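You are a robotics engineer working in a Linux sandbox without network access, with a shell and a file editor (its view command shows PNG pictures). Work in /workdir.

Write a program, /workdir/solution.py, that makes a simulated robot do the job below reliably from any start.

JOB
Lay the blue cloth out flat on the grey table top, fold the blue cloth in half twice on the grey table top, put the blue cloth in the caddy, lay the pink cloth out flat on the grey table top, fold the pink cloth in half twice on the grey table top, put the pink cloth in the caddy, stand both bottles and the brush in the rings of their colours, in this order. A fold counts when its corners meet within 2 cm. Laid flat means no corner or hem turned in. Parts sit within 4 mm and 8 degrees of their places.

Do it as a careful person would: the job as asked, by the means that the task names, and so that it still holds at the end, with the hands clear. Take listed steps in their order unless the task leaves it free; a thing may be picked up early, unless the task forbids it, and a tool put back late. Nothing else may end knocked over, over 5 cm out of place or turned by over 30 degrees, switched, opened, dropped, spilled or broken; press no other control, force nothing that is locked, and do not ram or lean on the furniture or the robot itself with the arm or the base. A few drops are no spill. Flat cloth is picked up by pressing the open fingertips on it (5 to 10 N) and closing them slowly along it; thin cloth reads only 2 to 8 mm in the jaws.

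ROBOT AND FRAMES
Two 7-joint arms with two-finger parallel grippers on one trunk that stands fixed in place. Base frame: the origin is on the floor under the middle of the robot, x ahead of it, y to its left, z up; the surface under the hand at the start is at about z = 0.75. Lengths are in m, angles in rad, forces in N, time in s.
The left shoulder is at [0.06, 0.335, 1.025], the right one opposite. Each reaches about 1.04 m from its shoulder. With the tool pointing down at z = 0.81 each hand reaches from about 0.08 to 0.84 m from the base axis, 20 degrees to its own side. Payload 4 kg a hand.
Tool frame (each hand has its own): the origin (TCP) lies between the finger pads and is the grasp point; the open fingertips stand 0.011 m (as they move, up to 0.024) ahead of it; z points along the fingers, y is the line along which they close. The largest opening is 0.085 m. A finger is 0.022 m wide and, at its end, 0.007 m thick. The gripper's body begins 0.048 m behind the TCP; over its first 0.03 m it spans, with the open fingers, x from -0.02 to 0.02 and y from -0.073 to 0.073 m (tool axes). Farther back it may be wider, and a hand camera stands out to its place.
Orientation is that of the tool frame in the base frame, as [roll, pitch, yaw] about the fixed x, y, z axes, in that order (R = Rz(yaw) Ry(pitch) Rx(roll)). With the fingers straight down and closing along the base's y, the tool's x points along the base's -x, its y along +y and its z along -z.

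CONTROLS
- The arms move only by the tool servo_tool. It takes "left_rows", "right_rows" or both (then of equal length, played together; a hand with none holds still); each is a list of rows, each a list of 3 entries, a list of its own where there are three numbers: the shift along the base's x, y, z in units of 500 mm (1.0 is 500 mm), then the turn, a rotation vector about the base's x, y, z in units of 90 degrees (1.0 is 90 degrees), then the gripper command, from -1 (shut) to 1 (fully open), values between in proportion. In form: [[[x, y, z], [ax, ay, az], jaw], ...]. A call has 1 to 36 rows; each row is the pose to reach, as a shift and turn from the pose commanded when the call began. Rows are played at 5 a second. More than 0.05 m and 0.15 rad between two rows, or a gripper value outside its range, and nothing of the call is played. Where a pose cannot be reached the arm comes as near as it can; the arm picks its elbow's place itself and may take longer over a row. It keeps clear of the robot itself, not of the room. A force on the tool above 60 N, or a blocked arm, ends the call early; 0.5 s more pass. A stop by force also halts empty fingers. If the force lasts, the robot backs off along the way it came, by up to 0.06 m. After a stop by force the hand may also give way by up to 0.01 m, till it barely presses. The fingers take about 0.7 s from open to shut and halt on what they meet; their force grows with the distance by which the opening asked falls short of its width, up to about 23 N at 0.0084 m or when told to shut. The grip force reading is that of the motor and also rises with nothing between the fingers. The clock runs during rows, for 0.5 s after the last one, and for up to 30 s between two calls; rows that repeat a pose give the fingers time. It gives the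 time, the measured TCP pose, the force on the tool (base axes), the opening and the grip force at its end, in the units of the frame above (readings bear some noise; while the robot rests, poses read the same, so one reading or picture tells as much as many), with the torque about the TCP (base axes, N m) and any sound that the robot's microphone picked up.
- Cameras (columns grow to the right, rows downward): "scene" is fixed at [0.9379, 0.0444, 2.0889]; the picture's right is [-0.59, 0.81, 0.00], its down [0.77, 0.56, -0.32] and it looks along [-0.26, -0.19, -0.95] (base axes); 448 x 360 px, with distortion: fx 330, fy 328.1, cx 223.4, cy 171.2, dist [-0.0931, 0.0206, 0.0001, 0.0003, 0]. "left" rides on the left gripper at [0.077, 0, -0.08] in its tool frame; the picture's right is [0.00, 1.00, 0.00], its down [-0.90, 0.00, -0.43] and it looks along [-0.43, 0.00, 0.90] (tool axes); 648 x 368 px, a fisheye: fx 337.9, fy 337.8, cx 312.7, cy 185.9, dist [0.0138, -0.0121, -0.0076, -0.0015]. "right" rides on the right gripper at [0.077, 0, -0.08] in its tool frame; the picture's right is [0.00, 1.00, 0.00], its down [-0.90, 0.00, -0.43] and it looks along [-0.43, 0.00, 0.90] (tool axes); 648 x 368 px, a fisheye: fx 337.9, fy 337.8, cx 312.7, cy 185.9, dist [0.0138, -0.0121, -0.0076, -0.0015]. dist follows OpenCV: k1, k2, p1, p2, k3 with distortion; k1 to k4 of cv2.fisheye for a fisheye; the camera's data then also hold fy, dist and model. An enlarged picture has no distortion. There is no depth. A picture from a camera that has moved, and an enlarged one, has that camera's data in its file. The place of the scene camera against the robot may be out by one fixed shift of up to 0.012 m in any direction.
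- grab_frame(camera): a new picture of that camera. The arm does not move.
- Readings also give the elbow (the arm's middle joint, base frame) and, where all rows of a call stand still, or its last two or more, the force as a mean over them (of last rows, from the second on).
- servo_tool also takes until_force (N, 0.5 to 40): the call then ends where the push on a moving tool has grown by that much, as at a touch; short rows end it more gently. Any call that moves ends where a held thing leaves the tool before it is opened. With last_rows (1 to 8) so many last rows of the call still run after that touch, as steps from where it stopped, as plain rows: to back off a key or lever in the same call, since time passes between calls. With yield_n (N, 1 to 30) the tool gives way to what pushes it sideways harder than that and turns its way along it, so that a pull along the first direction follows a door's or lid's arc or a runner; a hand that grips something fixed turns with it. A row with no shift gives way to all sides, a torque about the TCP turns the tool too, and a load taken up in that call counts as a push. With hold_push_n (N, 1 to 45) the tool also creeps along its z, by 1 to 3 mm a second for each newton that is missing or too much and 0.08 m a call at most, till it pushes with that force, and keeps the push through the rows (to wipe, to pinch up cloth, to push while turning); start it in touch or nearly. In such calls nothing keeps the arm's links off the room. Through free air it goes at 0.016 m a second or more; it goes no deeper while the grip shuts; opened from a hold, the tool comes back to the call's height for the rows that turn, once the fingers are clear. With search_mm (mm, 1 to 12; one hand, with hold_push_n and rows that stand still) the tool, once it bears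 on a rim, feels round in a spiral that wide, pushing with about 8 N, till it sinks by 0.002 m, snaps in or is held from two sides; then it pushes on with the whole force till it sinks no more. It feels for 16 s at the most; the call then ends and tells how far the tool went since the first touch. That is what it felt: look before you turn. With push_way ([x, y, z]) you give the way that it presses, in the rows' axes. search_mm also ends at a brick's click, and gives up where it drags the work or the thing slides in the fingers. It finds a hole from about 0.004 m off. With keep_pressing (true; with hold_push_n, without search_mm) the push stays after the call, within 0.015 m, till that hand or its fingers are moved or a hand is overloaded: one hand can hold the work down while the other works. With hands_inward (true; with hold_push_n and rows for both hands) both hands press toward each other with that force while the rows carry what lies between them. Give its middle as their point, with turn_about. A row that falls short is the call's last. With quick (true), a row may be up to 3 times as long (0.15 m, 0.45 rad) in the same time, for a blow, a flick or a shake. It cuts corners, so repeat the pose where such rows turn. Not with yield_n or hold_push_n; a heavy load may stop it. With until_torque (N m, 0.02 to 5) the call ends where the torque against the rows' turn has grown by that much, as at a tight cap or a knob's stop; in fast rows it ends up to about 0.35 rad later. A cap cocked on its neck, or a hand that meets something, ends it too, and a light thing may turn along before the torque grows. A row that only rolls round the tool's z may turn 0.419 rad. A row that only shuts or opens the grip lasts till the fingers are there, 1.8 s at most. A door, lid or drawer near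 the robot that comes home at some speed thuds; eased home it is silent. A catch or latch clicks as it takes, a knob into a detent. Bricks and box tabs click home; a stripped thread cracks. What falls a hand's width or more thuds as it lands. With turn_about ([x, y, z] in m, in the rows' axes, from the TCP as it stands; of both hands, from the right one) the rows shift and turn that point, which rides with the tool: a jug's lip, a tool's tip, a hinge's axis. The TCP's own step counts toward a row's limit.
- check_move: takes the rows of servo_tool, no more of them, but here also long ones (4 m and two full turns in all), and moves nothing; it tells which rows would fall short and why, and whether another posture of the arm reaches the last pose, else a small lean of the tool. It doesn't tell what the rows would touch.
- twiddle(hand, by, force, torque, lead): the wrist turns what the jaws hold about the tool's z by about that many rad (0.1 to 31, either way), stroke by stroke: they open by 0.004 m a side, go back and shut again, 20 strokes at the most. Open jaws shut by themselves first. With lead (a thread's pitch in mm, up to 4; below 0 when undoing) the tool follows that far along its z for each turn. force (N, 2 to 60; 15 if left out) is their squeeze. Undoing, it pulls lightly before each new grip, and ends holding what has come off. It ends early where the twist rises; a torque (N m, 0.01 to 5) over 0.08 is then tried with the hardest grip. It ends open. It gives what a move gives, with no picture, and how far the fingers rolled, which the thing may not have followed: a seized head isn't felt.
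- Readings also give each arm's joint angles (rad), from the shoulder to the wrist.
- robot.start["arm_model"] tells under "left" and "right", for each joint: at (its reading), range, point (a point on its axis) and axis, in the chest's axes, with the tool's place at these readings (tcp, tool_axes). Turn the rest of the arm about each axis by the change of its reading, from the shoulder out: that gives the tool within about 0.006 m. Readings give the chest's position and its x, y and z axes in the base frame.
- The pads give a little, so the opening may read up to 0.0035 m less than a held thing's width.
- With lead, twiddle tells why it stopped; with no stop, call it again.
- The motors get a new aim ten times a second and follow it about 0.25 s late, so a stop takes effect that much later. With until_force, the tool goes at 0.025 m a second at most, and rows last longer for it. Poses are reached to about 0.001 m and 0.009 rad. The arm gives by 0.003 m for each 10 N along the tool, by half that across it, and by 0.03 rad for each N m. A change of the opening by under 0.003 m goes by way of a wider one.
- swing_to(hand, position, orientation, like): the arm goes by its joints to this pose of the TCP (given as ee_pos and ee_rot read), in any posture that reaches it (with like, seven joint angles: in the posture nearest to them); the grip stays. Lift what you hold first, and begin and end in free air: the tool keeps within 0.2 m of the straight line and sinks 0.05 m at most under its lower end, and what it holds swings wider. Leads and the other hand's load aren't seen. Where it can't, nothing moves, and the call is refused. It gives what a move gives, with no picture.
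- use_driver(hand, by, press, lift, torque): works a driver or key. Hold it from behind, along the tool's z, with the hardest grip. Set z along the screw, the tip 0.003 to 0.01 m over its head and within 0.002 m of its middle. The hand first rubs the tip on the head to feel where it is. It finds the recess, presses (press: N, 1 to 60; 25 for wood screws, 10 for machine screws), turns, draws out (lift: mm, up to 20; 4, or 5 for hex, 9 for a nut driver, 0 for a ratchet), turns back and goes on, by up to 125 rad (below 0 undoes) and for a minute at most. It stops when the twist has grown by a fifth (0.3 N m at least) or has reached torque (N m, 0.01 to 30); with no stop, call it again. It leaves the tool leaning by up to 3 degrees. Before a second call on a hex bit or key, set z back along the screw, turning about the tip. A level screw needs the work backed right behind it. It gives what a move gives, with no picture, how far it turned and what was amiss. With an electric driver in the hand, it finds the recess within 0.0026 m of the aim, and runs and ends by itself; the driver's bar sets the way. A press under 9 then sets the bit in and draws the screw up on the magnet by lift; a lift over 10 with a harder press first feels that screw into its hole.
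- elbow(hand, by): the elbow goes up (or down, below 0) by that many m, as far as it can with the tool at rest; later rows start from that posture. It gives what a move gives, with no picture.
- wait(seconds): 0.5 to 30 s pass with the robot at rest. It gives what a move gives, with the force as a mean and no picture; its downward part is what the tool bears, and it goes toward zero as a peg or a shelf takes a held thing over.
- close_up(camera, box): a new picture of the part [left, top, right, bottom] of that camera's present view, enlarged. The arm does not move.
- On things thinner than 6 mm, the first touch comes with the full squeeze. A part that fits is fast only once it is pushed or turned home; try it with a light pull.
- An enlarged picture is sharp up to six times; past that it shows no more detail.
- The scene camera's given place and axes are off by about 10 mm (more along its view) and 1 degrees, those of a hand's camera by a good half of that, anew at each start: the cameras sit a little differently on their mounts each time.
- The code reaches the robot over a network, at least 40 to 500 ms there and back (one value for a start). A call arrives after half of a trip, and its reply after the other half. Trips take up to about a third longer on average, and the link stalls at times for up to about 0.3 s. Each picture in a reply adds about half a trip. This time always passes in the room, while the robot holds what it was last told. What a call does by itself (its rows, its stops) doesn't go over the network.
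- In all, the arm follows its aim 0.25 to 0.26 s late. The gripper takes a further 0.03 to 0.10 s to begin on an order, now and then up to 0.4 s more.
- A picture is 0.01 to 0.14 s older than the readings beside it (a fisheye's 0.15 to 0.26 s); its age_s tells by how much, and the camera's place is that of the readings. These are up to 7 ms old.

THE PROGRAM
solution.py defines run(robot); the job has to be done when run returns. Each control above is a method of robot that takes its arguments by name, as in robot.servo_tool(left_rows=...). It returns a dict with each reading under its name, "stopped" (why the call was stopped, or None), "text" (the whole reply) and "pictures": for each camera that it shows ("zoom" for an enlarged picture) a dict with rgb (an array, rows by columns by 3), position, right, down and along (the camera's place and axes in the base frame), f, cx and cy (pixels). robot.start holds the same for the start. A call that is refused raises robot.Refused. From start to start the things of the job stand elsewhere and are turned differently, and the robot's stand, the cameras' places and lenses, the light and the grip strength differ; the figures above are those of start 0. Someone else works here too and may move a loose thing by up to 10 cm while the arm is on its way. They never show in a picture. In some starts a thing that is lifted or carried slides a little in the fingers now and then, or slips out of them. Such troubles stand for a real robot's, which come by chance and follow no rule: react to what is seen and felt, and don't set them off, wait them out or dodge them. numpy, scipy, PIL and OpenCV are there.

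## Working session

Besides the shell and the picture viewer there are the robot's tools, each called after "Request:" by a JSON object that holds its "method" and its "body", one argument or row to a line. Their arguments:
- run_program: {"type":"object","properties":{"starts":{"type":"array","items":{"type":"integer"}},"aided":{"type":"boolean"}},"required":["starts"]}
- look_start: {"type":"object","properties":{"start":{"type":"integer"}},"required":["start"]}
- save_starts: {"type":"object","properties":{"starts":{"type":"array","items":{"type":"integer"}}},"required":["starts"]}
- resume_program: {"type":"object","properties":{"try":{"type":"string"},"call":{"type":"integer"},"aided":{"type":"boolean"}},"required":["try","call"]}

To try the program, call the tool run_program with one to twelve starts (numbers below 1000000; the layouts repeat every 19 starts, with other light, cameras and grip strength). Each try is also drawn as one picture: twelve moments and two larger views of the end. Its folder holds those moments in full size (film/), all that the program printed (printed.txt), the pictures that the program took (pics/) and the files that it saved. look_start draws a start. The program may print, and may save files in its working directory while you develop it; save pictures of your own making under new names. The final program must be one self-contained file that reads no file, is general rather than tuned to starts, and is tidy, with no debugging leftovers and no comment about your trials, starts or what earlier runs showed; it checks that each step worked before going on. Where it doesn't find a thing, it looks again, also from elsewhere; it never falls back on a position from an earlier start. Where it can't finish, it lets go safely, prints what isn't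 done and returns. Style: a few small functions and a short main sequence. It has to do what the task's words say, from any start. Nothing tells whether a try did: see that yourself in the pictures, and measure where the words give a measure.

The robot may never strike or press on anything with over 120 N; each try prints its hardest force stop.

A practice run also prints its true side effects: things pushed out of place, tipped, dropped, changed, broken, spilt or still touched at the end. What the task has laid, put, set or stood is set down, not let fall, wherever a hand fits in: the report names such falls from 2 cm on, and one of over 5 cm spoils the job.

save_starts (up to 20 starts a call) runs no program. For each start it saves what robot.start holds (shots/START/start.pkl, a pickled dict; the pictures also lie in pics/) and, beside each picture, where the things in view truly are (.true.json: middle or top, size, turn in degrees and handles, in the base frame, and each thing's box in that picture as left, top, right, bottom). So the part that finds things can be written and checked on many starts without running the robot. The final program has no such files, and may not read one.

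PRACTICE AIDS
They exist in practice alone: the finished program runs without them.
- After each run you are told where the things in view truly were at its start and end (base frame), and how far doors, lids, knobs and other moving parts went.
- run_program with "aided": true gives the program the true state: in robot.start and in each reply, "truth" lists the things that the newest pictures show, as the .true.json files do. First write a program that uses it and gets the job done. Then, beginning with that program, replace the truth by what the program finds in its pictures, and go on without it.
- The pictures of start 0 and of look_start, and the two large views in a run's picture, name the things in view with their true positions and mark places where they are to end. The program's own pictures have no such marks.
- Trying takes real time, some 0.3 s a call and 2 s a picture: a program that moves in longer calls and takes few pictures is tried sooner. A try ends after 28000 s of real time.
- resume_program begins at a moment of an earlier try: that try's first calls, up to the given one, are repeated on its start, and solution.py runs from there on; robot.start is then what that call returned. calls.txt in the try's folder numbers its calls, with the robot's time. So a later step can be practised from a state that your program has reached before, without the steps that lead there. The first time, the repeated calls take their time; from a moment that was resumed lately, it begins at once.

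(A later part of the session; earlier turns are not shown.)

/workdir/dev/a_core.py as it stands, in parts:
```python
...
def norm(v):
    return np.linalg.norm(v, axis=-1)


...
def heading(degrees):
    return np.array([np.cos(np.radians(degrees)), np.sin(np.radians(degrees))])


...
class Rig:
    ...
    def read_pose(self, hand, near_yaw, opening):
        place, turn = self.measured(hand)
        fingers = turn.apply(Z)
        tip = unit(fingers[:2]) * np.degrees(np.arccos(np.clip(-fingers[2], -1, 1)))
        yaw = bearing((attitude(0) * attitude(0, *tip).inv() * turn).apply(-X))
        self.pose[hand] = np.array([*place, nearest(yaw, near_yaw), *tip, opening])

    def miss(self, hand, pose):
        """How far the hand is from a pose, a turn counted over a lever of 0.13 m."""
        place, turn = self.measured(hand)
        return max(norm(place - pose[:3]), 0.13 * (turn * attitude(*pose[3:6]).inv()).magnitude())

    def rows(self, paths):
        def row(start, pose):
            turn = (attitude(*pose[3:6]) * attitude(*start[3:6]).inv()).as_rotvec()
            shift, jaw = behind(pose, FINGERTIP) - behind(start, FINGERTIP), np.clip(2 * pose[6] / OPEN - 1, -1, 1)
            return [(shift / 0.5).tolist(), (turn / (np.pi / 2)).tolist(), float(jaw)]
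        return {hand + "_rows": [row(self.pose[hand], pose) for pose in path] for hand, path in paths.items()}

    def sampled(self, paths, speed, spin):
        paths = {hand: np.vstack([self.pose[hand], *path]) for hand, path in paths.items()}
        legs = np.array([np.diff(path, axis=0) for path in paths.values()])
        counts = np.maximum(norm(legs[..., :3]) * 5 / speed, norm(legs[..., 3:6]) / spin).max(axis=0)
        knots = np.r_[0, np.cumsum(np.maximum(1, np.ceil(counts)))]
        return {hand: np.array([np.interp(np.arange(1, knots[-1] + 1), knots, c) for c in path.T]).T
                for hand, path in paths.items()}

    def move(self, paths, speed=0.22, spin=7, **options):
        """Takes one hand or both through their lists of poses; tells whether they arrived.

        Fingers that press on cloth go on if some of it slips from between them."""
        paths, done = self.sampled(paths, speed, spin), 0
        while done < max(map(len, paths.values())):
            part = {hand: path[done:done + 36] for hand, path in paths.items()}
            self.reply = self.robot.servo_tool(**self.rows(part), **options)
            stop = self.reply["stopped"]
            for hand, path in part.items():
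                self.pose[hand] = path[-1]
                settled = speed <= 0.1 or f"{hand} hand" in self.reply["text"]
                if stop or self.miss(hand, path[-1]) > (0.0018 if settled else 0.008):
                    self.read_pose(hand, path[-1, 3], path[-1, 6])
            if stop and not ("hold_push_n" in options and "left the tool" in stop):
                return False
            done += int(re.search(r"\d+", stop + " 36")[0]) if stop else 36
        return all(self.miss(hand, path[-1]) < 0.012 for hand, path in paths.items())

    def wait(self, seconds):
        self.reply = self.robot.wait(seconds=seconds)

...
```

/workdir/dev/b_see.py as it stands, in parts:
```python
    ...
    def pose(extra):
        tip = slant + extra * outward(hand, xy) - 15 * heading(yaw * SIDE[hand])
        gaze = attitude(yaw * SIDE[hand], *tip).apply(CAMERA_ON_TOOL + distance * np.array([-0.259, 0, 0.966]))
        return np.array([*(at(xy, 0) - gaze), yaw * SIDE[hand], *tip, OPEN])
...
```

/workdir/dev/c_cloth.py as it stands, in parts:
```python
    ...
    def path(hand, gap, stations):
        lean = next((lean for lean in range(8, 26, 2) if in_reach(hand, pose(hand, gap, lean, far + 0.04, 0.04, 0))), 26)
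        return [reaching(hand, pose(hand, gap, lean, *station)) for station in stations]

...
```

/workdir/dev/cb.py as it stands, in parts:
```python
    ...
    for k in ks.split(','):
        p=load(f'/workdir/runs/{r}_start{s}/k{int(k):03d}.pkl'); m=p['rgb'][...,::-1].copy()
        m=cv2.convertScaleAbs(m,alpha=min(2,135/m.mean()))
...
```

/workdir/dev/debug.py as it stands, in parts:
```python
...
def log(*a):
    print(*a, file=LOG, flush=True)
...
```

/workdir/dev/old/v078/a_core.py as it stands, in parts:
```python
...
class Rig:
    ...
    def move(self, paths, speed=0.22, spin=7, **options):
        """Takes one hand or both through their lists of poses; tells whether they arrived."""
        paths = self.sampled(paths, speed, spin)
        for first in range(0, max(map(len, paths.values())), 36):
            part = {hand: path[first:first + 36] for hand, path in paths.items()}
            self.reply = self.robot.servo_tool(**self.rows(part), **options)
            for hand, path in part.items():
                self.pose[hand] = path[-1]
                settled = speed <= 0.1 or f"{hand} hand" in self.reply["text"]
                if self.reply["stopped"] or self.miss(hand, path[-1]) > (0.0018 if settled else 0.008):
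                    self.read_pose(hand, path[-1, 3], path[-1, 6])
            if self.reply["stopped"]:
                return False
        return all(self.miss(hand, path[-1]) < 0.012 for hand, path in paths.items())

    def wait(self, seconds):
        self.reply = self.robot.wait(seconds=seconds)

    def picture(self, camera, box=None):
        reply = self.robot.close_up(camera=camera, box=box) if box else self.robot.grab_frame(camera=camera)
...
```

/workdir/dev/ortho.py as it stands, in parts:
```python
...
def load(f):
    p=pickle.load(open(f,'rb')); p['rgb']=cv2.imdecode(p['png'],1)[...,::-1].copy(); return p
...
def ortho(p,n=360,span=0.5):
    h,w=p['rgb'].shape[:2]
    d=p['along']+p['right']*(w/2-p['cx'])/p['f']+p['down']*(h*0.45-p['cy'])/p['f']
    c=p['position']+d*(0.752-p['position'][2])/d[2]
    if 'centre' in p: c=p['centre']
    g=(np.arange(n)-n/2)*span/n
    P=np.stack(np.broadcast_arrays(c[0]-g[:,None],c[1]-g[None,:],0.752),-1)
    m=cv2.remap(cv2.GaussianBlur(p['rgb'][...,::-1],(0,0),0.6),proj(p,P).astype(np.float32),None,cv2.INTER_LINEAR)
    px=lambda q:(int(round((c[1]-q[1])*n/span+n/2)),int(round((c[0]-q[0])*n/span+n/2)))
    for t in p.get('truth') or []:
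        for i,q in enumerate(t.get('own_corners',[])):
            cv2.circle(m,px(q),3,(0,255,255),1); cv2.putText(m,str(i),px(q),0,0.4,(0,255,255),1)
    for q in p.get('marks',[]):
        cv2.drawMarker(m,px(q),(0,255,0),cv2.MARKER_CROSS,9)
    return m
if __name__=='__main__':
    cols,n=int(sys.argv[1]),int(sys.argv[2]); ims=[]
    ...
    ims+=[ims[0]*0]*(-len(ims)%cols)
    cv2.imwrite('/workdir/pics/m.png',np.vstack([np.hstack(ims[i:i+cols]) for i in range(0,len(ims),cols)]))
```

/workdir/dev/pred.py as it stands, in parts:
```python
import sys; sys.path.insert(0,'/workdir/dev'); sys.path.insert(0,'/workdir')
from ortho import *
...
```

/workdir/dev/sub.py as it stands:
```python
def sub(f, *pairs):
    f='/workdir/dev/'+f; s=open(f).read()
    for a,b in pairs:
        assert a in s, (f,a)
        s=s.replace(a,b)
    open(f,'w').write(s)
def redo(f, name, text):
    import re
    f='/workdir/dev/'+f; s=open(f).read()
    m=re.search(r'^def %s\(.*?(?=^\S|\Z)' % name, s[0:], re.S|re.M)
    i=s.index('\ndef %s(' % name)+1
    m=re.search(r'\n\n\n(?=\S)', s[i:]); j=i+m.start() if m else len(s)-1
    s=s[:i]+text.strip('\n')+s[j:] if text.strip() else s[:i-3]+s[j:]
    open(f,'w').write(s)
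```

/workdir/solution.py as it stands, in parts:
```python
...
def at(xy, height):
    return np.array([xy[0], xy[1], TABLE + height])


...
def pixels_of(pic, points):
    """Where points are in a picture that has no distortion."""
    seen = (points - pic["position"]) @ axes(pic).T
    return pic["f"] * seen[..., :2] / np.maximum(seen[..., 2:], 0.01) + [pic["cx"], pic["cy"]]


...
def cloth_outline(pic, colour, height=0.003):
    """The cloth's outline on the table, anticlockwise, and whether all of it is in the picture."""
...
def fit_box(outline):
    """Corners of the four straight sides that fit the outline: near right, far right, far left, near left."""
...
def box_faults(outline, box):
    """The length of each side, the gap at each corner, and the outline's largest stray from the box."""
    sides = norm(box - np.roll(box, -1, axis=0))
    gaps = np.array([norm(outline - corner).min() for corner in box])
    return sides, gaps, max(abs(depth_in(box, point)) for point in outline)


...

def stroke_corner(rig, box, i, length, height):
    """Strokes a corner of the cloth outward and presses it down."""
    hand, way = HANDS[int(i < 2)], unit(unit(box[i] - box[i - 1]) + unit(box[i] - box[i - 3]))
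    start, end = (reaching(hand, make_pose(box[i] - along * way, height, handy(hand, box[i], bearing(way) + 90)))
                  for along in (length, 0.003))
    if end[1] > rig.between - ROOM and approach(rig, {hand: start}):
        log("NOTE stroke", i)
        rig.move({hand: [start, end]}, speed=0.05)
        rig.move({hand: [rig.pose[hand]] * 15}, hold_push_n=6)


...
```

```bash
cd /workdir; cat > dev/wid.py <<'EOF'
import sys,re,glob,numpy as np
P=r'\[\[[^\[\]]*\], \[[^\[\]]*\], \[[^\[\]]*\], \[[^\[\]]*\]\]'
R={}
for n in sys.argv[1:]:
  for d in sorted(glob.glob(f'/workdir/runs/{n}*')):
    W=[];kind=None
    for l in open(d+'/log.txt'):
        w=l.split()
        if l.startswith('WIDTHS'): W=[eval(l[7:])[-1]*1000]
        if len(w)>15 and w[3] in('carry_edge','stow') and w[4]=='right' and float(w[11])==0: W.append(float(w[15])*1000); kind=w[3]
        if l.startswith('SEEN'):
            m=re.findall(P,l)
            if m and kind:
                c=np.array(eval(m[-1]))*1000; sp=np.linalg.norm(c[:,None]-c[None],axis=2).max(); cov=float(w[6])
                k='stow' if kind=='stow' else 'sq' if cov>.7 else 'F1' if cov>.4 else 'F2'
                if k in('F2','stow') and sp>60: k+=' missed'
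                R.setdefault(k,[]).append(np.mean(W)); R.setdefault('sd',[]).append(np.std(W))
            kind=None
print('sd',np.mean(R.pop('sd')))
for k in sorted(R): print(k,' '.join('%.1f'%x for x in sorted(R[k])))
EOF
python3 dev/wid.py 074 078 079; grep -n "HALF l\|CORNER l\|carry_edge l\|let_go" runs/079_start35/log.txt | head -24 | cut -c1-175; grep -A1 "#112 .*let_go r" runs/079_start35/log.txt | cut -c1-500
```

```text
sd 0.02047507113197411
F1 1.3 1.4 1.4 1.4 1.4 1.4 1.4 1.4 1.5 1.5 1.5 1.5 1.5 1.5 1.5 1.5 1.5 1.5 1.5 1.5 1.5 1.5 1.5 1.5 1.5 1.5 1.5 1.5 1.5 1.6 1.6 1.6 1.6 1.6 1.6 1.6 1.6 1.6 1.6 1.6 1.6 1.6 1.6 1.6 1.6 1.7 1.7 1.7 1.7 1.7 1.7 1.7 1.7 1.7 1.7 1.7 1.7 1.8 1.8 1.8 1.8 1.8 1.8 1.8 1.8 1.8 1.8 1.8 1.9 1.9 1.9 1.9 1.9 1.9 1.9 2.0 2.0 2.0 2.1 2.1 2.1 2.1 2.2 2.3 2.5
F2 1.5 1.7 1.7 1.7 1.7 1.8 1.9 1.9 1.9 1.9 1.9 1.9 1.9 1.9 1.9 1.9 1.9 1.9 1.9 1.9 1.9 2.0 2.0 2.0 2.0 2.0 2.0 2.0 2.0 2.0 2.0 2.0 2.0 2.0 2.0 2.0 2.0 2.1 2.1 2.1 2.1 2.1 2.1 2.1 2.1 2.1 2.1 2.1 2.1 2.1 2.1 2.1 2.1 2.2 2.2 2.2 2.2 2.2 2.2 2.2 2.2 2.2 2.2 2.2 2.2 2.3 2.3 2.3 2.3 2.3 2.4 2.4 2.4 2.4 2.5 2.5 2.5 2.5 2.5 2.5
F2 missed 1.4 1.6 1.7 1.9 1.9
sq 1.2 1.3 1.3 1.4 1.4 1.4 1.4 1.4 1.4 1.4 1.4 1.4 1.4 1.4 1.4 1.4 1.5 1.5 1.5 1.5 1.5 1.5 1.5 1.5 1.5 1.5 1.5 1.5 1.5 1.5 1.5 1.5 1.5 1.5 1.5 1.5 1.6 1.6 1.6 1.6 1.6 1.6 1.6 1.6 1.6 1.6 1.6 1.6 1.6 1.6 1.6 1.6 1.6 1.6 1.6 1.6 1.6 1.6 1.6 1.6 1.7 1.7 1.7 1.7 1.7 1.7 1.7 1.7 1.7 1.7 1.7 1.7 1.7 1.7 1.7 1.7 1.7 1.7 1.7 1.7 1.8 1.8 1.8 1.8 1.8 1.8 1.8 1.8 1.8 1.8 1.8 1.8 1.8 1.8 1.8 1.9 1.9 1.9 1.9 1.9 1.9 1.9 1.9 1.9 1.9 2.0 2.0 2.0 2.1 2.1 2.1 2.1 2.1 2.1 2.2 8.4 8.7 9.0
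stow 2.3 2.4 2.5 2.5 2.6 2.6 2.7 2.7 2.7 2.7 2.8 2.8 2.8 2.8 2.8 2.8 2.8 2.8 2.8 2.9 2.9 2.9 2.9 2.9 2.9 3.0 3.0 3.0 3.0 3.0 3.0 3.0 3.0 3.0 3.0 3.1 3.1 3.1 3.1 3.2 3.2 3.2 3.3 3.3 3.3 3.4 3.5 3.5 3.5 3.6 3.6 4.0 7.2
stow missed 2.1 2.2 2.3 2.5 2.6 3.2
35:   #25 t=58 w121 let_go left 0.612 0.522 0.789 270 0 0 0.035 miss 1 w 0.0354 F [0.2, -0.6, -0.5] q 0.1 1.1 1.0 1.3 -0.9 1.3 -0.6 elb 0.29  
54:   #40 t=88 w180 let_go left 0.560 0.345 0.789 205 0 0 0.035 miss 1 w 0.0351 F [0.5, 0.3, 0.0] q -0.1 0.7 -0.1 1.6 0.1 0.8 -0.5 elb 0.36  
106:   #81 t=162 w315 let_go left 0.728 0.332 0.786 270 0 -8 0.035 miss 1 w 0.035 F [0.0, 0.3, 0.2] q -0.1 1.1 -0.0 0.8 -0.1 1.2 -1.4 elb 0.36  
107:   #81 t=162 w315 let_go right 0.728 0.022 0.786 -270 0 22 0.035 miss 2 w 0.0358 F [-0.2, 0.0, 0.7] q 0.5 1.3 1.0 0.6 -1.4 1.5 -1.6 elb -0.12  
132:   #95 t=193 w377 let_go left 0.728 0.250 0.786 270 0 -8 0.035 miss 1 w 0.0348 F [-0.1, 0.2, 0.2] q 0.0 1.1 0.0 0.8 -0.1 1.2 -1.6 elb 0.31  
133:   #95 t=193 w377 let_go right 0.728 0.022 0.786 -270 0 22 0.035 miss 1 w 0.0346 F [-0.8, -0.2, -0.2] q 0.5 1.3 0.8 0.6 -1.1 1.4 -1.6 elb -0.14  
165:   #111 t=238 w472 carry_edge left 0.669 0.242 0.770 270 0 -2 0.000 miss 1 w 0.0015 F [-0.4, 0.4, 0.1] q 0.0 1.0 -0.3 1.1 0.2 1.0 -1.8 elb 0.33  
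167:   #112 t=240 w476 let_go left 0.719 0.242 0.800 270 0 -2 0.050 miss 39 w 0.0497 F [-0.6, 0.5, 0.4] q 0.0 1.1 -0.2 0.9 0.2 1.2 -1.8 elb 0.32 NOTOK 
168:   #112 t=240 w476 let_go right 0.719 0.022 0.800 -270 0 2 0.050 miss 37 w 0.0504 F [-0.3, 0.1, -0.1] q 0.5 1.4 0.5 0.0 -0.6 1.6 -2.0 elb -0.14 NOTOK 
200:   #127 t=274 w531 carry_edge left 0.618 0.210 0.786 270 -0 -2 0.000 miss 1 w 0.0015 F [-0.2, -0.2, -0.2] q -0.1 0.9 -0.5 1.3 0.4 1.0 -2.1 elb 0.35  
203:CORNER left [0.6529119020561703, 0.23406998172472565]
206:HALF left 131 17 3
208:   #131 t=276 w541 carry_edge left 0.632 0.217 0.770 271 0 -2 0.000 miss 1 w 0.0015 F [-0.4, -0.5, -1.1] q -0.1 0.9 -0.5 1.3 0.4 1.0 -2.0 elb 0.36  
211:CORNER left [0.665273662334887, 0.2369368151447011]
214:HALF left 131 14 -0
216:   #135 t=279 w550 carry_edge left 0.647 0.220 0.770 268 -0 -2 0.000 miss 1 w 0.0015 F [0.8, -1.2, -0.4] q -0.1 1.0 -0.5 1.2 0.4 1.0 -2.0 elb 0.36  
219:CORNER left [0.6827085500662348, 0.236965820374594]
222:HALF left 131 16 3
224:   #139 t=282 w560 carry_edge left 0.660 0.221 0.770 264 -0 -2 0.000 miss 1 w 0.0015 F [0.2, -0.5, -0.9] q -0.1 1.0 -0.5 1.2 0.4 1.1 -1.9 elb 0.36  
227:CORNER left [0.6952753283125163, 0.23655868088999427]
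230:HALF left 130 15 2
232:   #143 t=284 w569 carry_edge left 0.672 0.222 0.770 262 -0 -2 0.000 miss 1 w 0.0015 F [-0.5, -1.3, 0.9] q -0.1 1.0 -0.5 1.1 0.4 1.1 -1.8 elb 0.36  
235:   #145 t=287 w576 let_go left 0.722 0.222 0.800 262 -0 -2 0.050 miss 1 w 0.0499 F [-0.1, -0.2, 0.1] q -0.0 1.1 -0.5 0.8 0.4 1.3 -1.8 elb 0.34  
236:   #145 t=287 w576 let_go right 0.693 0.001 0.800 -278 0 2 0.050 miss 2 w 0.0496 F [0.5, 0.5, 0.1] q 0.6 1.2 0.4 0.5 -0.4 1.4 -2.1 elb -0.13  
   #112 t=240 w476 let_go right 0.719 0.022 0.800 -270 0 2 0.050 miss 37 w 0.0504 F [-0.3, 0.1, -0.1] q 0.5 1.4 0.5 0.0 -0.6 1.6 -2.0 elb -0.14 NOTOK 
     TEXT right hand out of reach, approached as far as the arm can: row 5 (row 5: joint 4 at its end (1 is at the shoulder); short by 0.008 m and 0.0 rad) | left joints allow a turn about the tool's z of: [5.236, -1.571] | right joints allow a turn about the tool's z of: [1.047, -5.061]
```

```bash
cd /workdir; cat > dev/k.py <<'EOF'
import sys; sys.path.insert(0,'/workdir/dev')
from ortho import *
# k.py run cols px crop s:k ...
r,cols,n=sys.argv[1],int(sys.argv[2]),int(sys.argv[3]); L,T,R,B=map(float,sys.argv[4].split(',')); ims=[]
for f in sys.argv[5:]:
    s,k=f.split(':'); p=load(f'/workdir/runs/{r}_start{s}/k{int(k):03d}.pkl')
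    m=p['rgb'][...,::-1]; H,W=m.shape[:2]
    m=m[int(T*H):int(B*H),int(L*W):int(R*W)]; m=cv2.resize(m,(n,int(n*m.shape[0]/m.shape[1])) if not ims else ims[0].shape[1::-1],interpolation=cv2.INTER_AREA)
    m=cv2.convertScaleAbs(m,alpha=min(2,135/m.mean())); cv2.putText(m,f,(3,14),0,0.5,(0,255,0),1); ims.append(m)
ims+=[ims[0]*0]*(-len(ims)%cols)
cv2.imwrite('/workdir/pics/m.png',np.vstack([np.hstack(ims[i:i+cols]) for i in range(0,len(ims),cols)]))
EOF
python3 dev/k.py 079 4 400 0,0,1,1 35:24 35:26 35:28 35:30 30:27 30:29 25:69 25:75 22:59 22:65 25:28 25:34
```

```text
(no output)
```

View /workdir/pics/m.png

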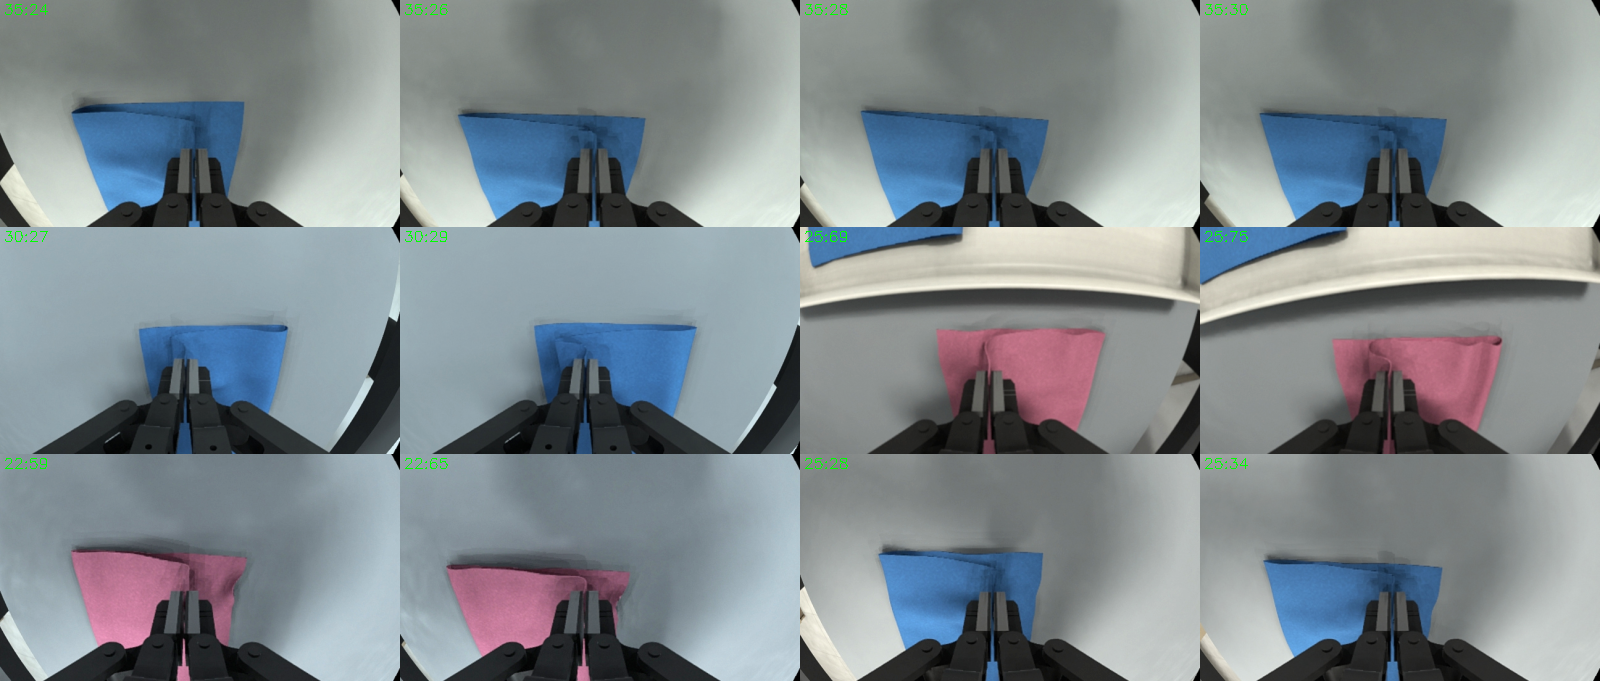

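```bash
cd /workdir; python3 dev/k.py 079 5 330 0,0,1,1 22:81 22:86 25:94 30:44 21:87 21:92 35:53 22:49 33:50 33:100 28:83 28:44 20:50 24:106 25:57
```

```text
(no output)
```

View /workdir/pics/m.png

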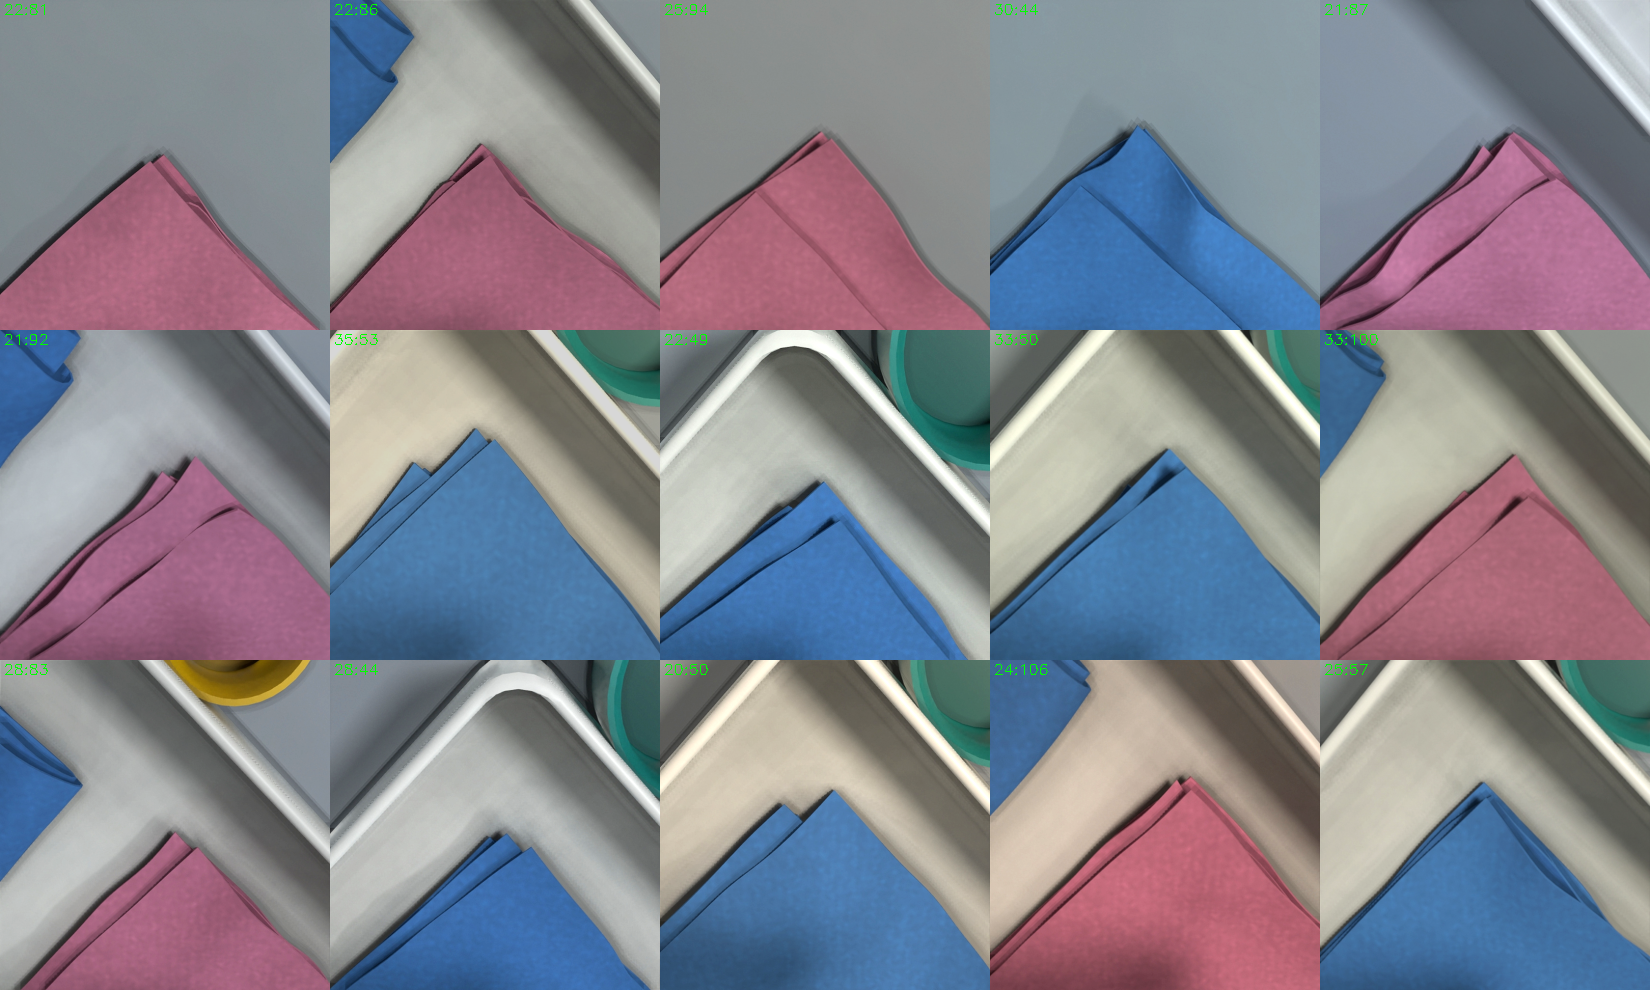

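```bash
cd /workdir; cat > dev/ver.py <<'EOF'
import sys; sys.path.insert(0,'/workdir/dev'); sys.path.insert(0,'/workdir')
from ortho import *
import os,re; os.chdir('/tmp')
from solution import *
def flat_view(pic,box,h=0.008,pad=0):
    n=np.round(norm(box[[1,3]]-box[0])*2000).astype(int)
    src=pixels_of(pic,np.array([at(c,h) for c in box])).astype(np.float32)
    dst=np.float32([[n[1],n[0]],[n[1],0],[0,0],[0,n[0]]])+pad
    return cv2.warpPerspective(pic['rgb'],cv2.getPerspectiveTransform(src,dst),(int(n[1]+2*pad),int(n[0]+2*pad)),flags=cv2.INTER_AREA)
def cases(runs):
    for n in runs:
      for d in sorted(glob.glob(f'/workdir/runs/{n}*')):
        last=None
        for l in open(d+'/log.txt'):
            w=l.split()
            if len(w)>8 and w[3] in('carry_edge','stow','drag','trail','stroke_corner'): last=w[3]
            if l.startswith('SEEN'):
                if last in('carry_edge','stow') and float(w[6])<.36:
                    p=load(d+'/'+w[1]+'.pkl'); c=np.array([t for t in p['truth'] if t['name']==p['colour']+' cloth'][0]['own_corners'])
                    yield f'{n}.{d.split("start")[-1]}:{w[1][1:]}',p,c,1000*norm(c[:,None]-c[None]).max()
                last=None
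if __name__=='__main__':
    R=[]
    for name,p,c,sp in cases(sys.argv[1:]):
        o,_=cloth_outline(p,p['colour']); box=fit_box(o); m=flat_view(p,box,0.003,14)[...,::-1]
        m=cv2.resize(cv2.convertScaleAbs(m,alpha=min(2,125/m.mean())),(200,200),interpolation=cv2.INTER_AREA)
        s,g,st=box_faults(o,box)
        cv2.putText(m,name+' %.0f'%sp,(12,180),0,0.45,(0,255,0),1); cv2.putText(m,' '.join('%.0f'%(1000*x) for x in [*(s-.13),g[1],st]),(12,164),0,0.45,(0,255,0),1); R.append((sp,m))
    R=[m for _,m in sorted(R,key=lambda t:-t[0])]; print(len(R),p['rgb'].shape,p['f'])
    ims=R[:32]+R[32::(len(R)-32)//8][:8]
    cv2.imwrite('/workdir/pics/m.png',np.vstack([np.hstack(ims[i:i+8]) for i in range(0,len(ims),8)]))
EOF
python3 dev/ver.py 074 078 079
```

```text
143 (648, 648, 3) 495.7
```

View /workdir/pics/m.png

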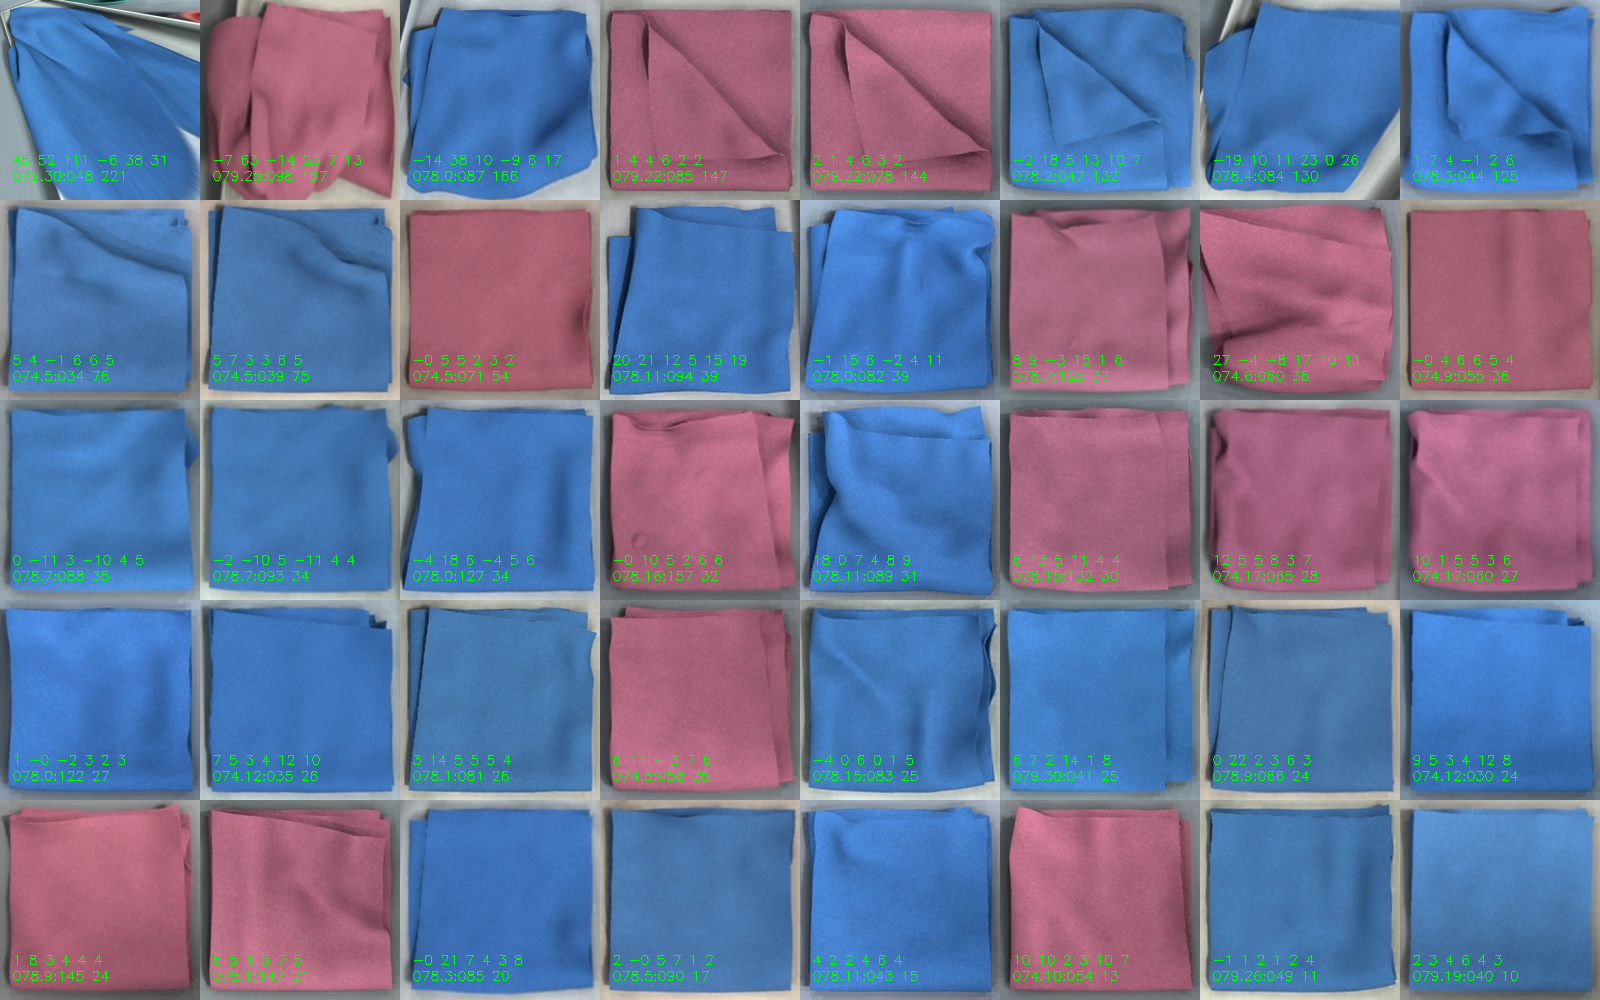

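```bash
cd /workdir; cat > dev/ver2.py <<'EOF'
from ver import *
def lines(m):
    g=np.log(cv2.GaussianBlur(m.astype(np.float32).sum(axis=2),(0,0),1.2)+10)
    dark=cv2.morphologyEx(g,cv2.MORPH_BLACKHAT,np.ones((9,9)))
    edge=cv2.GaussianBlur(g,(0,0),3.5)-g
    ks=[cv2.line(np.zeros((41,41),np.float32),tuple(np.round(20+20*heading(a)).astype(int).tolist()),tuple(np.round(20-20*heading(a)).astype(int).tolist()),1) for a in range(0,180,6)]
    return edge,ks
R=[]
for name,p,c,sp in cases(sys.argv[1:]):
    o,_=cloth_outline(p,p['colour']); box=fit_box(o); s,g,st=box_faults(o,box)
    if np.abs(s-.13).max()>.03: continue
    m=flat_view(p,box,0.003); e,ks=lines(m); out=[]
    for ins,lim in((26,130),(30,130),(34,130),(40,220)):
        k=np.zeros_like(e); k[ins:lim,-lim:-ins]=1
        out.append(100*max(cv2.filter2D(e*k,-1,q/q.sum()).max() for q in ks))
    R.append((sp,name,*(1000*(s-.13)),1000*g[1],1000*st,*out))
R.sort(reverse=True)
for r in R:
    if r[0]>19 or r[9]>1.2 or max(r[2:6])>11 or min(r[2:6])<-6 or max(r[6:8])>9: print('%.0f %s'%r[:2],*['%.0f'%x for x in r[2:8]],'|',*['%.1f'%x for x in r[8:]])
G=np.array([r[2:] for r in R if r[0]<17]); print(len(G),np.percentile(G,[5,50,90,97],axis=0).round(1))
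EOF
cd dev; python3 ver2.py 074 078 079
```

```text
147 079.22:085 1 4 4 6 2 2 | 5.5 5.5 5.5 32.9
144 079.22:078 2 1 4 6 3 2 | 9.3 9.3 9.3 28.2
132 078.2:047 -2 18 5 13 10 7 | 12.0 12.0 12.0 16.1
130 078.4:084 -19 10 11 23 0 26 | 1.1 1.1 1.1 7.0
125 078.3:044 1 7 4 -1 2 6 | 6.1 6.1 6.1 37.9
76 074.5:034 5 4 -1 6 6 5 | 8.6 8.6 8.6 8.6
75 074.5:039 5 7 3 3 6 5 | 16.1 16.1 16.1 14.8
54 074.5:071 -0 5 5 2 3 2 | 0.7 0.7 0.7 0.8
39 078.11:094 20 21 12 5 15 19 | 4.0 2.7 1.3 1.2
39 078.0:082 -1 15 6 -2 4 11 | 2.7 2.6 2.6 2.5
37 078.7:125 8 9 -3 15 1 6 | 8.7 8.7 8.7 7.8
36 074.6:060 27 -4 -8 17 10 11 | 5.4 5.4 5.4 5.4
36 074.9:055 -0 4 6 6 5 4 | 1.1 1.1 1.1 1.3
35 078.7:088 0 -11 3 -10 4 5 | 1.2 1.2 1.2 1.2
34 078.7:093 -2 -10 5 -11 4 4 | 1.4 1.4 1.4 1.4
34 078.0:127 -4 18 6 -4 5 6 | 2.3 2.3 2.3 1.6
32 078.16:157 -0 10 5 2 6 6 | 6.6 6.6 6.6 5.2
31 078.11:089 18 0 7 4 8 9 | 7.8 7.8 7.8 7.8
30 078.15:132 6 13 5 11 4 4 | 1.7 1.4 1.4 1.2
28 074.17:065 12 5 5 8 3 7 | 1.0 0.9 0.9 1.1
27 074.17:060 10 1 5 5 3 6 | 1.0 1.0 1.0 1.2
27 078.0:122 1 -0 -2 3 2 3 | 1.2 1.2 1.2 1.2
26 074.12:035 7 5 3 4 12 10 | 1.9 0.8 0.8 0.8
26 078.1:081 3 14 5 5 5 4 | 1.6 1.3 1.2 1.2
26 074.8:058 6 14 4 3 7 6 | 5.0 5.0 4.6 1.1
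25 078.15:083 -4 0 6 0 1 5 | 1.0 1.0 1.0 2.9
25 079.30:041 6 7 2 14 1 8 | 5.3 5.3 5.3 4.6
24 078.9:066 0 22 2 3 6 3 | 0.8 0.8 0.8 1.0
24 074.12:030 9 5 3 4 12 8 | 1.0 1.0 1.0 1.0
24 078.9:145 1 8 3 4 4 4 | 0.9 0.9 0.9 1.1
24 078.16:162 1 12 4 8 6 6 | 6.3 6.3 5.1 1.1
24 079.25:091 2 7 5 19 1 5 | 1.0 1.0 1.0 5.3
23 074.12:056 6 13 3 6 7 6 | 0.8 0.8 0.8 1.0
23 078.16:047 5 6 3 2 6 4 | 2.3 2.1 0.8 1.0
23 078.15:078 7 4 2 8 4 4 | 7.2 1.0 1.0 7.9
23 074.7:059 -2 5 5 2 4 4 | 2.1 1.6 1.6 1.6
23 074.13:033 1 15 3 2 7 5 | 1.0 1.0 1.0 1.1
22 074.18:058 2 2 5 7 1 2 | 1.3 1.3 1.2 1.2
22 078.1:152 2 15 6 0 12 9 | 3.5 1.9 1.9 1.8
22 074.7:054 5 1 3 7 4 2 | 1.3 1.3 1.3 1.3
21 079.35:052 -1 22 6 5 6 5 | 0.9 0.9 0.9 0.9
21 074.7:035 0 8 4 7 5 4 | 0.7 0.7 0.7 1.0
21 078.1:147 6 5 4 5 7 5 | 14.0 12.7 9.7 1.7
21 074.9:050 3 3 4 5 2 2 | 1.0 1.0 1.0 1.0
21 078.9:150 -1 4 5 3 6 4 | 1.0 1.0 1.0 1.7
21 074.7:030 -0 9 6 7 4 7 | 0.8 0.9 0.7 1.3
21 078.6:161 1 3 6 5 4 3 | 0.9 0.9 0.9 1.2
21 079.21:091 5 14 2 3 6 3 | 2.6 0.9 0.9 0.9
21 074.8:063 5 7 5 5 5 4 | 3.6 3.0 1.7 1.1
21 074.13:028 -0 10 4 3 7 7 | 1.1 1.1 1.1 1.1
21 079.21:084 3 5 2 3 6 5 | 6.6 0.9 0.9 1.3
20 078.6:156 7 12 4 3 6 5 | 1.0 1.0 1.0 1.3
20 078.6:119 2 5 5 5 3 3 | 1.1 1.1 1.1 1.4
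20 078.5:119 4 8 5 5 9 6 | 1.2 1.2 1.2 1.2
20 078.4:079 1 5 3 4 4 2 | 1.1 1.1 1.1 1.3
20 078.3:085 -0 21 7 4 3 8 | 0.8 0.8 0.8 1.2
19 078.11:130 2 5 7 6 5 4 | 1.6 1.6 1.6 1.6
19 074.18:035 -2 19 5 5 9 7 | 0.7 0.7 0.7 0.8
19 079.33:049 3 21 5 3 3 9 | 0.7 0.7 0.7 0.7
19 074.2:035 2 2 4 4 4 3 | 0.9 0.9 0.9 1.1
19 078.16:084 6 10 5 3 11 7 | 1.0 1.0 1.0 1.0
19 079.33:099 2 20 5 7 4 6 | 0.9 0.9 0.9 1.5
18 074.13:072 5 3 2 4 3 4 | 1.3 1.3 1.3 1.3
18 078.1:041 5 4 4 3 1 4 | 9.5 9.5 0.9 1.1
16 079.20:082 1 16 6 4 4 3 | 1.0 1.0 1.0 1.2
16 074.9:033 6 16 8 4 4 12 | 0.7 0.7 0.7 0.8
15 079.20:049 3 20 5 5 9 7 | 0.8 0.8 0.8 1.1
15 078.3:158 2 17 5 7 10 8 | 0.9 0.9 0.9 0.9
13 078.16:122 8 9 4 6 5 7 | 1.3 1.3 1.3 1.3
13 078.5:085 5 0 4 7 4 3 | 1.5 1.5 1.5 1.5
13 074.10:054 10 10 2 3 10 7 | 1.1 1.1 1.1 1.5
12 078.4:047 3 1 2 5 5 3 | 1.4 1.4 1.4 1.4
12 079.33:092 3 9 4 3 2 9 | 1.2 1.2 1.2 4.8
12 079.26:076 5 3 5 4 5 3 | 1.2 1.2 1.1 1.8
12 074.4:040 -6 8 5 1 5 4 | 0.7 0.7 0.7 1.0
11 078.1:110 4 2 6 6 2 2 | 1.7 1.7 1.6 1.9
11 079.26:049 -1 1 2 1 2 4 | 2.1 2.1 2.0 1.5
11 079.26:042 -2 1 3 5 3 2 | 1.4 1.4 1.4 1.4
10 074.17:038 1 1 3 5 2 2 | 6.5 6.5 6.5 6.5
10 079.20:075 2 8 7 4 4 4 | 1.3 1.3 1.3 1.3
10 079.35:085 5 2 7 8 3 2 | 1.3 1.3 1.2 1.4
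10 074.10:030 3 4 3 6 3 6 | 3.0 2.9 2.6 2.6
10 078.7:044 4 0 6 5 6 5 | 4.9 4.9 4.7 3.3
10 078.5:152 4 5 7 5 2 4 | 1.7 1.4 1.4 1.4
10 074.17:043 -1 2 3 5 2 3 | 2.1 2.1 2.1 2.1
9 078.5:157 0 12 7 8 2 4 | 0.9 0.9 0.9 0.9
71 [[-0.9  0.2  1.5  2.6  0.9  1.6  0.7  0.7  0.7  0.8]
 [ 3.6  4.1  4.2  4.8  3.2  3.3  1.   1.   1.   1.1]
 [ 6.7 10.2  6.8  6.2  6.5  6.3  1.7  1.4  1.4  1.9]
 [ 9.8 15.8  7.3  7.9  8.9  7.9  3.8  2.9  2.5  4.3]]
```

```bash
cd /workdir; cat > /tmp/e2.py <<'EOF'
import sys; sys.path.insert(0,'/workdir/dev')
from sub import *
s=open('/workdir/dev/a_core.py').read()
i=s.index("        paths, done = self.sampled"); j=s.index("    def wait(self")
s=s[:i]+'''        paths = self.sampled(paths, speed, spin)
        self.reply = self.robot.servo_tool(**self.rows({hand: path[:36] for hand, path in paths.items()}), **options)
        stop = self.reply["stopped"] or ""
        for hand, path in paths.items():
            self.pose[hand] = last = path[:36][-1]
            settled = speed <= 0.1 or f"{hand} hand" in self.reply["text"]
            if stop or self.miss(hand, last) > (0.0018 if settled else 0.008):
                self.read_pose(hand, last[3], last[6])
        slip = "hold_push_n" in options and re.search(r"row (\\d+).*left the tool", stop)
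        if stop and not slip:
            return False
        remains = {hand: path[int(slip[1]) if slip else 36:] for hand, path in paths.items()}
        if any(map(len, remains.values())):
            return self.move(remains, speed, spin, **options)
        return all(self.miss(hand, path[-1]) < 0.012 for hand, path in paths.items())

'''+s[j:]
open('/workdir/dev/a_core.py','w').write(s)
EOF
python3 /tmp/e2.py; grep -n "SEEN k051\|SEEN k047\|stow" runs/079_start35/log.txt runs/079_start22/log.txt | cut -c1-200; grep -A8 "SEEN k051" runs/079_start35/log.txt | cut -c1-200; sed -n '/^236 /,/^238 /p' runs/079_start27/calls.txt | cut -c1-300;  sed -n '/^211 /,/^213 /p' runs/079_start19/calls.txt | cut -c1-300; cat dev/x.py; grep -h "SWING.*by" runs/079_start25/log.txt | head -4
```

```text
runs/079_start35/log.txt:344:SEEN k047 #210 t=403 blue cover 0.26 [[133, 134, 133, 133], [2, 3, 4, 2], 3] [[0.66, -0.023, 0.751], [0.66, -0.027, 0.752], [0.656, -0.028, 0.754], [0.66, -0.025, 0.751]] 
runs/079_start35/log.txt:361:SEEN k051 #226 t=432 blue cover 0.26 [[135, 134, 131, 135], [5, 4, 2, 4], 4] [[0.387, 0.002, 0.747], [0.383, 0.002, 0.749], [0.382, 0.007, 0.752], [0.386, 0.002, 0.745]] 0
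runs/079_start35/log.txt:369:   #232 t=452 w908 stow right 0.702 -0.205 0.764 -0 0 20 0.000 miss 1 w 0.0029 F [0.3, 0.1, 0.4] q -0.4 1.5 -1.6 1.0 1.2 1.4 2.5 elb -0.50  
runs/079_start35/log.txt:370:   #233 t=454 w915 stow right 0.702 -0.213 0.824 -0 0 20 0.030 miss 1 w 0.0299 F [-1.2, 0.1, -0.7] q -0.4 1.4 -1.6 0.9 1.2 1.5 2.6 elb -0.49  
runs/079_start35/log.txt:669:   #411 t=801 w1542 stow right 0.543 -0.204 0.764 -0 0 20 0.000 miss 1 w 0.0026 F [0.6, -0.7, 0.4] q -0.6 1.5 -1.6 1.7 1.3 1.3 2.1 elb -0.59  
runs/079_start35/log.txt:670:   #412 t=804 w1551 stow right 0.543 -0.212 0.824 -0 0 20 0.030 miss 1 w 0.0298 F [0.1, -0.2, 0.1] q -0.7 1.4 -1.7 1.7 1.2 1.4 2.1 elb -0.59  
runs/079_start22/log.txt:333:SEEN k047 #214 t=404 blue cover 0.27 [[136, 135, 134, 137], [2, 2, 4, 8], 6] [[0.338, -0.012, 0.754], [0.332, -0.012, 0.756], [0.336, -0.003, 0.756], [0.34, -0.008, 0.751]
runs/079_start22/log.txt:341:   #220 t=424 w843 stow right 0.652 -0.255 0.764 0 0 20 0.000 miss 2 w 0.0036 F [-0.6, 1.1, 1.5] q -0.6 1.5 -1.6 1.2 1.3 1.4 2.5 elb -0.56  
runs/079_start22/log.txt:342:   #221 t=427 w850 stow right 0.651 -0.261 0.824 0 0 20 0.030 miss 2 w 0.0303 F [-0.1, -0.5, -0.5] q -0.6 1.4 -1.7 1.2 1.2 1.5 2.5 elb -0.57  
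runs/079_start22/log.txt:356:SEEN k051 #233 t=442 pink cover 0.37 [[199, 173, 358, 244], [1, 60, 8, 148], 33] [[0.774, 0.501, 0.752], [0.68, 0.471, 0.751], [0.578, 0.44, 0.751], [0.641, 0.482, 0.751]]
runs/079_start22/log.txt:628:   #393 t=774 w1505 stow right 0.494 -0.256 0.764 0 0 20 0.000 miss 2 w 0.0022 F [-0.1, 0.8, -0.6] q -0.8 1.5 -1.6 1.9 1.3 1.2 2.1 elb -0.64  
runs/079_start22/log.txt:629:   #394 t=777 w1509 stow right 0.494 -0.264 0.824 0 0 20 0.030 miss 2 w 0.0306 F [0.2, 0.2, -0.2] q -0.8 1.4 -1.7 1.8 1.2 1.3 2.2 elb -0.64  
SEEN k051 #226 t=432 blue cover 0.26 [[135, 134, 131, 135], [5, 4, 2, 4], 4] [[0.387, 0.002, 0.747], [0.383, 0.002, 0.749], [0.382, 0.007, 0.752], [0.386, 0.002, 0.745]] 0.27 0.762
NOTE jut 18 18
   #227 t=434 w837 travel right 0.394 0.067 0.771 -90 27 -0 0.037 miss 2 w 0.0376 F [0.7, 0.3, 0.2] q 0.5 1.1 -1.1 1.9 1.6 1.3 -0.7 elb -0.16  
   #228 t=435 w839 gather right 0.394 0.067 0.742 -90 27 -0 0.037 miss 1 w 0.0376 F [0.6, 0.6, 0.6] q 0.5 1.1 -1.0 1.9 1.6 1.3 -0.8 elb -0.15  
   #229 t=441 w859 gather right 0.410 0.067 0.752 -90 0 0 0.000 miss 4 w 0.0029 F [-2.9, -0.9, 11.3] q 0.3 1.2 -1.2 1.5 1.2 1.2 -0.1 elb -0.23  
   #230 t=442 w863 gather right 0.422 0.067 0.772 -90 0 0 0.000 miss 6 w 0.0029 F [-0.4, 0.8, -0.1] q 0.3 1.2 -1.2 1.5 1.1 1.3 -0.0 elb -0.23  
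gather (, {right: ([0.3935, 0.0673, 0.7414, -90.0873, 27.5, -0.0419, 0.0373], [0.3935, 0.0673, 0.7414, -90.0873, 27.5, -0.0419, 0.0373], [0.3947, 0.0673, 0.742, -90.0873, 27.5, -0.0419, 0.0346], [0.39
WIDTHS [0.0029]
   #232 t=452 w908 stow right 0.702 -0.205 0.764 -0 0 20 0.000 miss 1 w 0.0029 F [0.3, 0.1, 0.4] q -0.4 1.5 -1.6 1.0 1.2 1.4 2.5 elb -0.50  
236 420.1 s servo_tool
237 425.1 s servo_tool
238 426.1 s servo_tool
211 448.0 s servo_tool
212 452.5 s servo_tool
213 453.8 s servo_tool

def run(robot):
    rig, colour, place, front, caddy = begin(robot)
    box = fit_box(see_cloth(rig, colour, np.array([front + 0.12, max(0, place[1] - 0.1)])))
    fold(rig, colour, box, front, 0.025, None)
  SWING {'hand': 'left', 'by': 0.15} [0.2122, 0.2648, 1.4132]
  SWING {'hand': 'left', 'by': 0.15} [0.3719, 0.2093, 1.2793]
  SWING {'hand': 'left', 'by': 0.15} [0.214, 0.2668, 1.4087]
  SWING {'hand': 'left', 'by': 0.15} [0.1711, 0.2734, 1.428]
```

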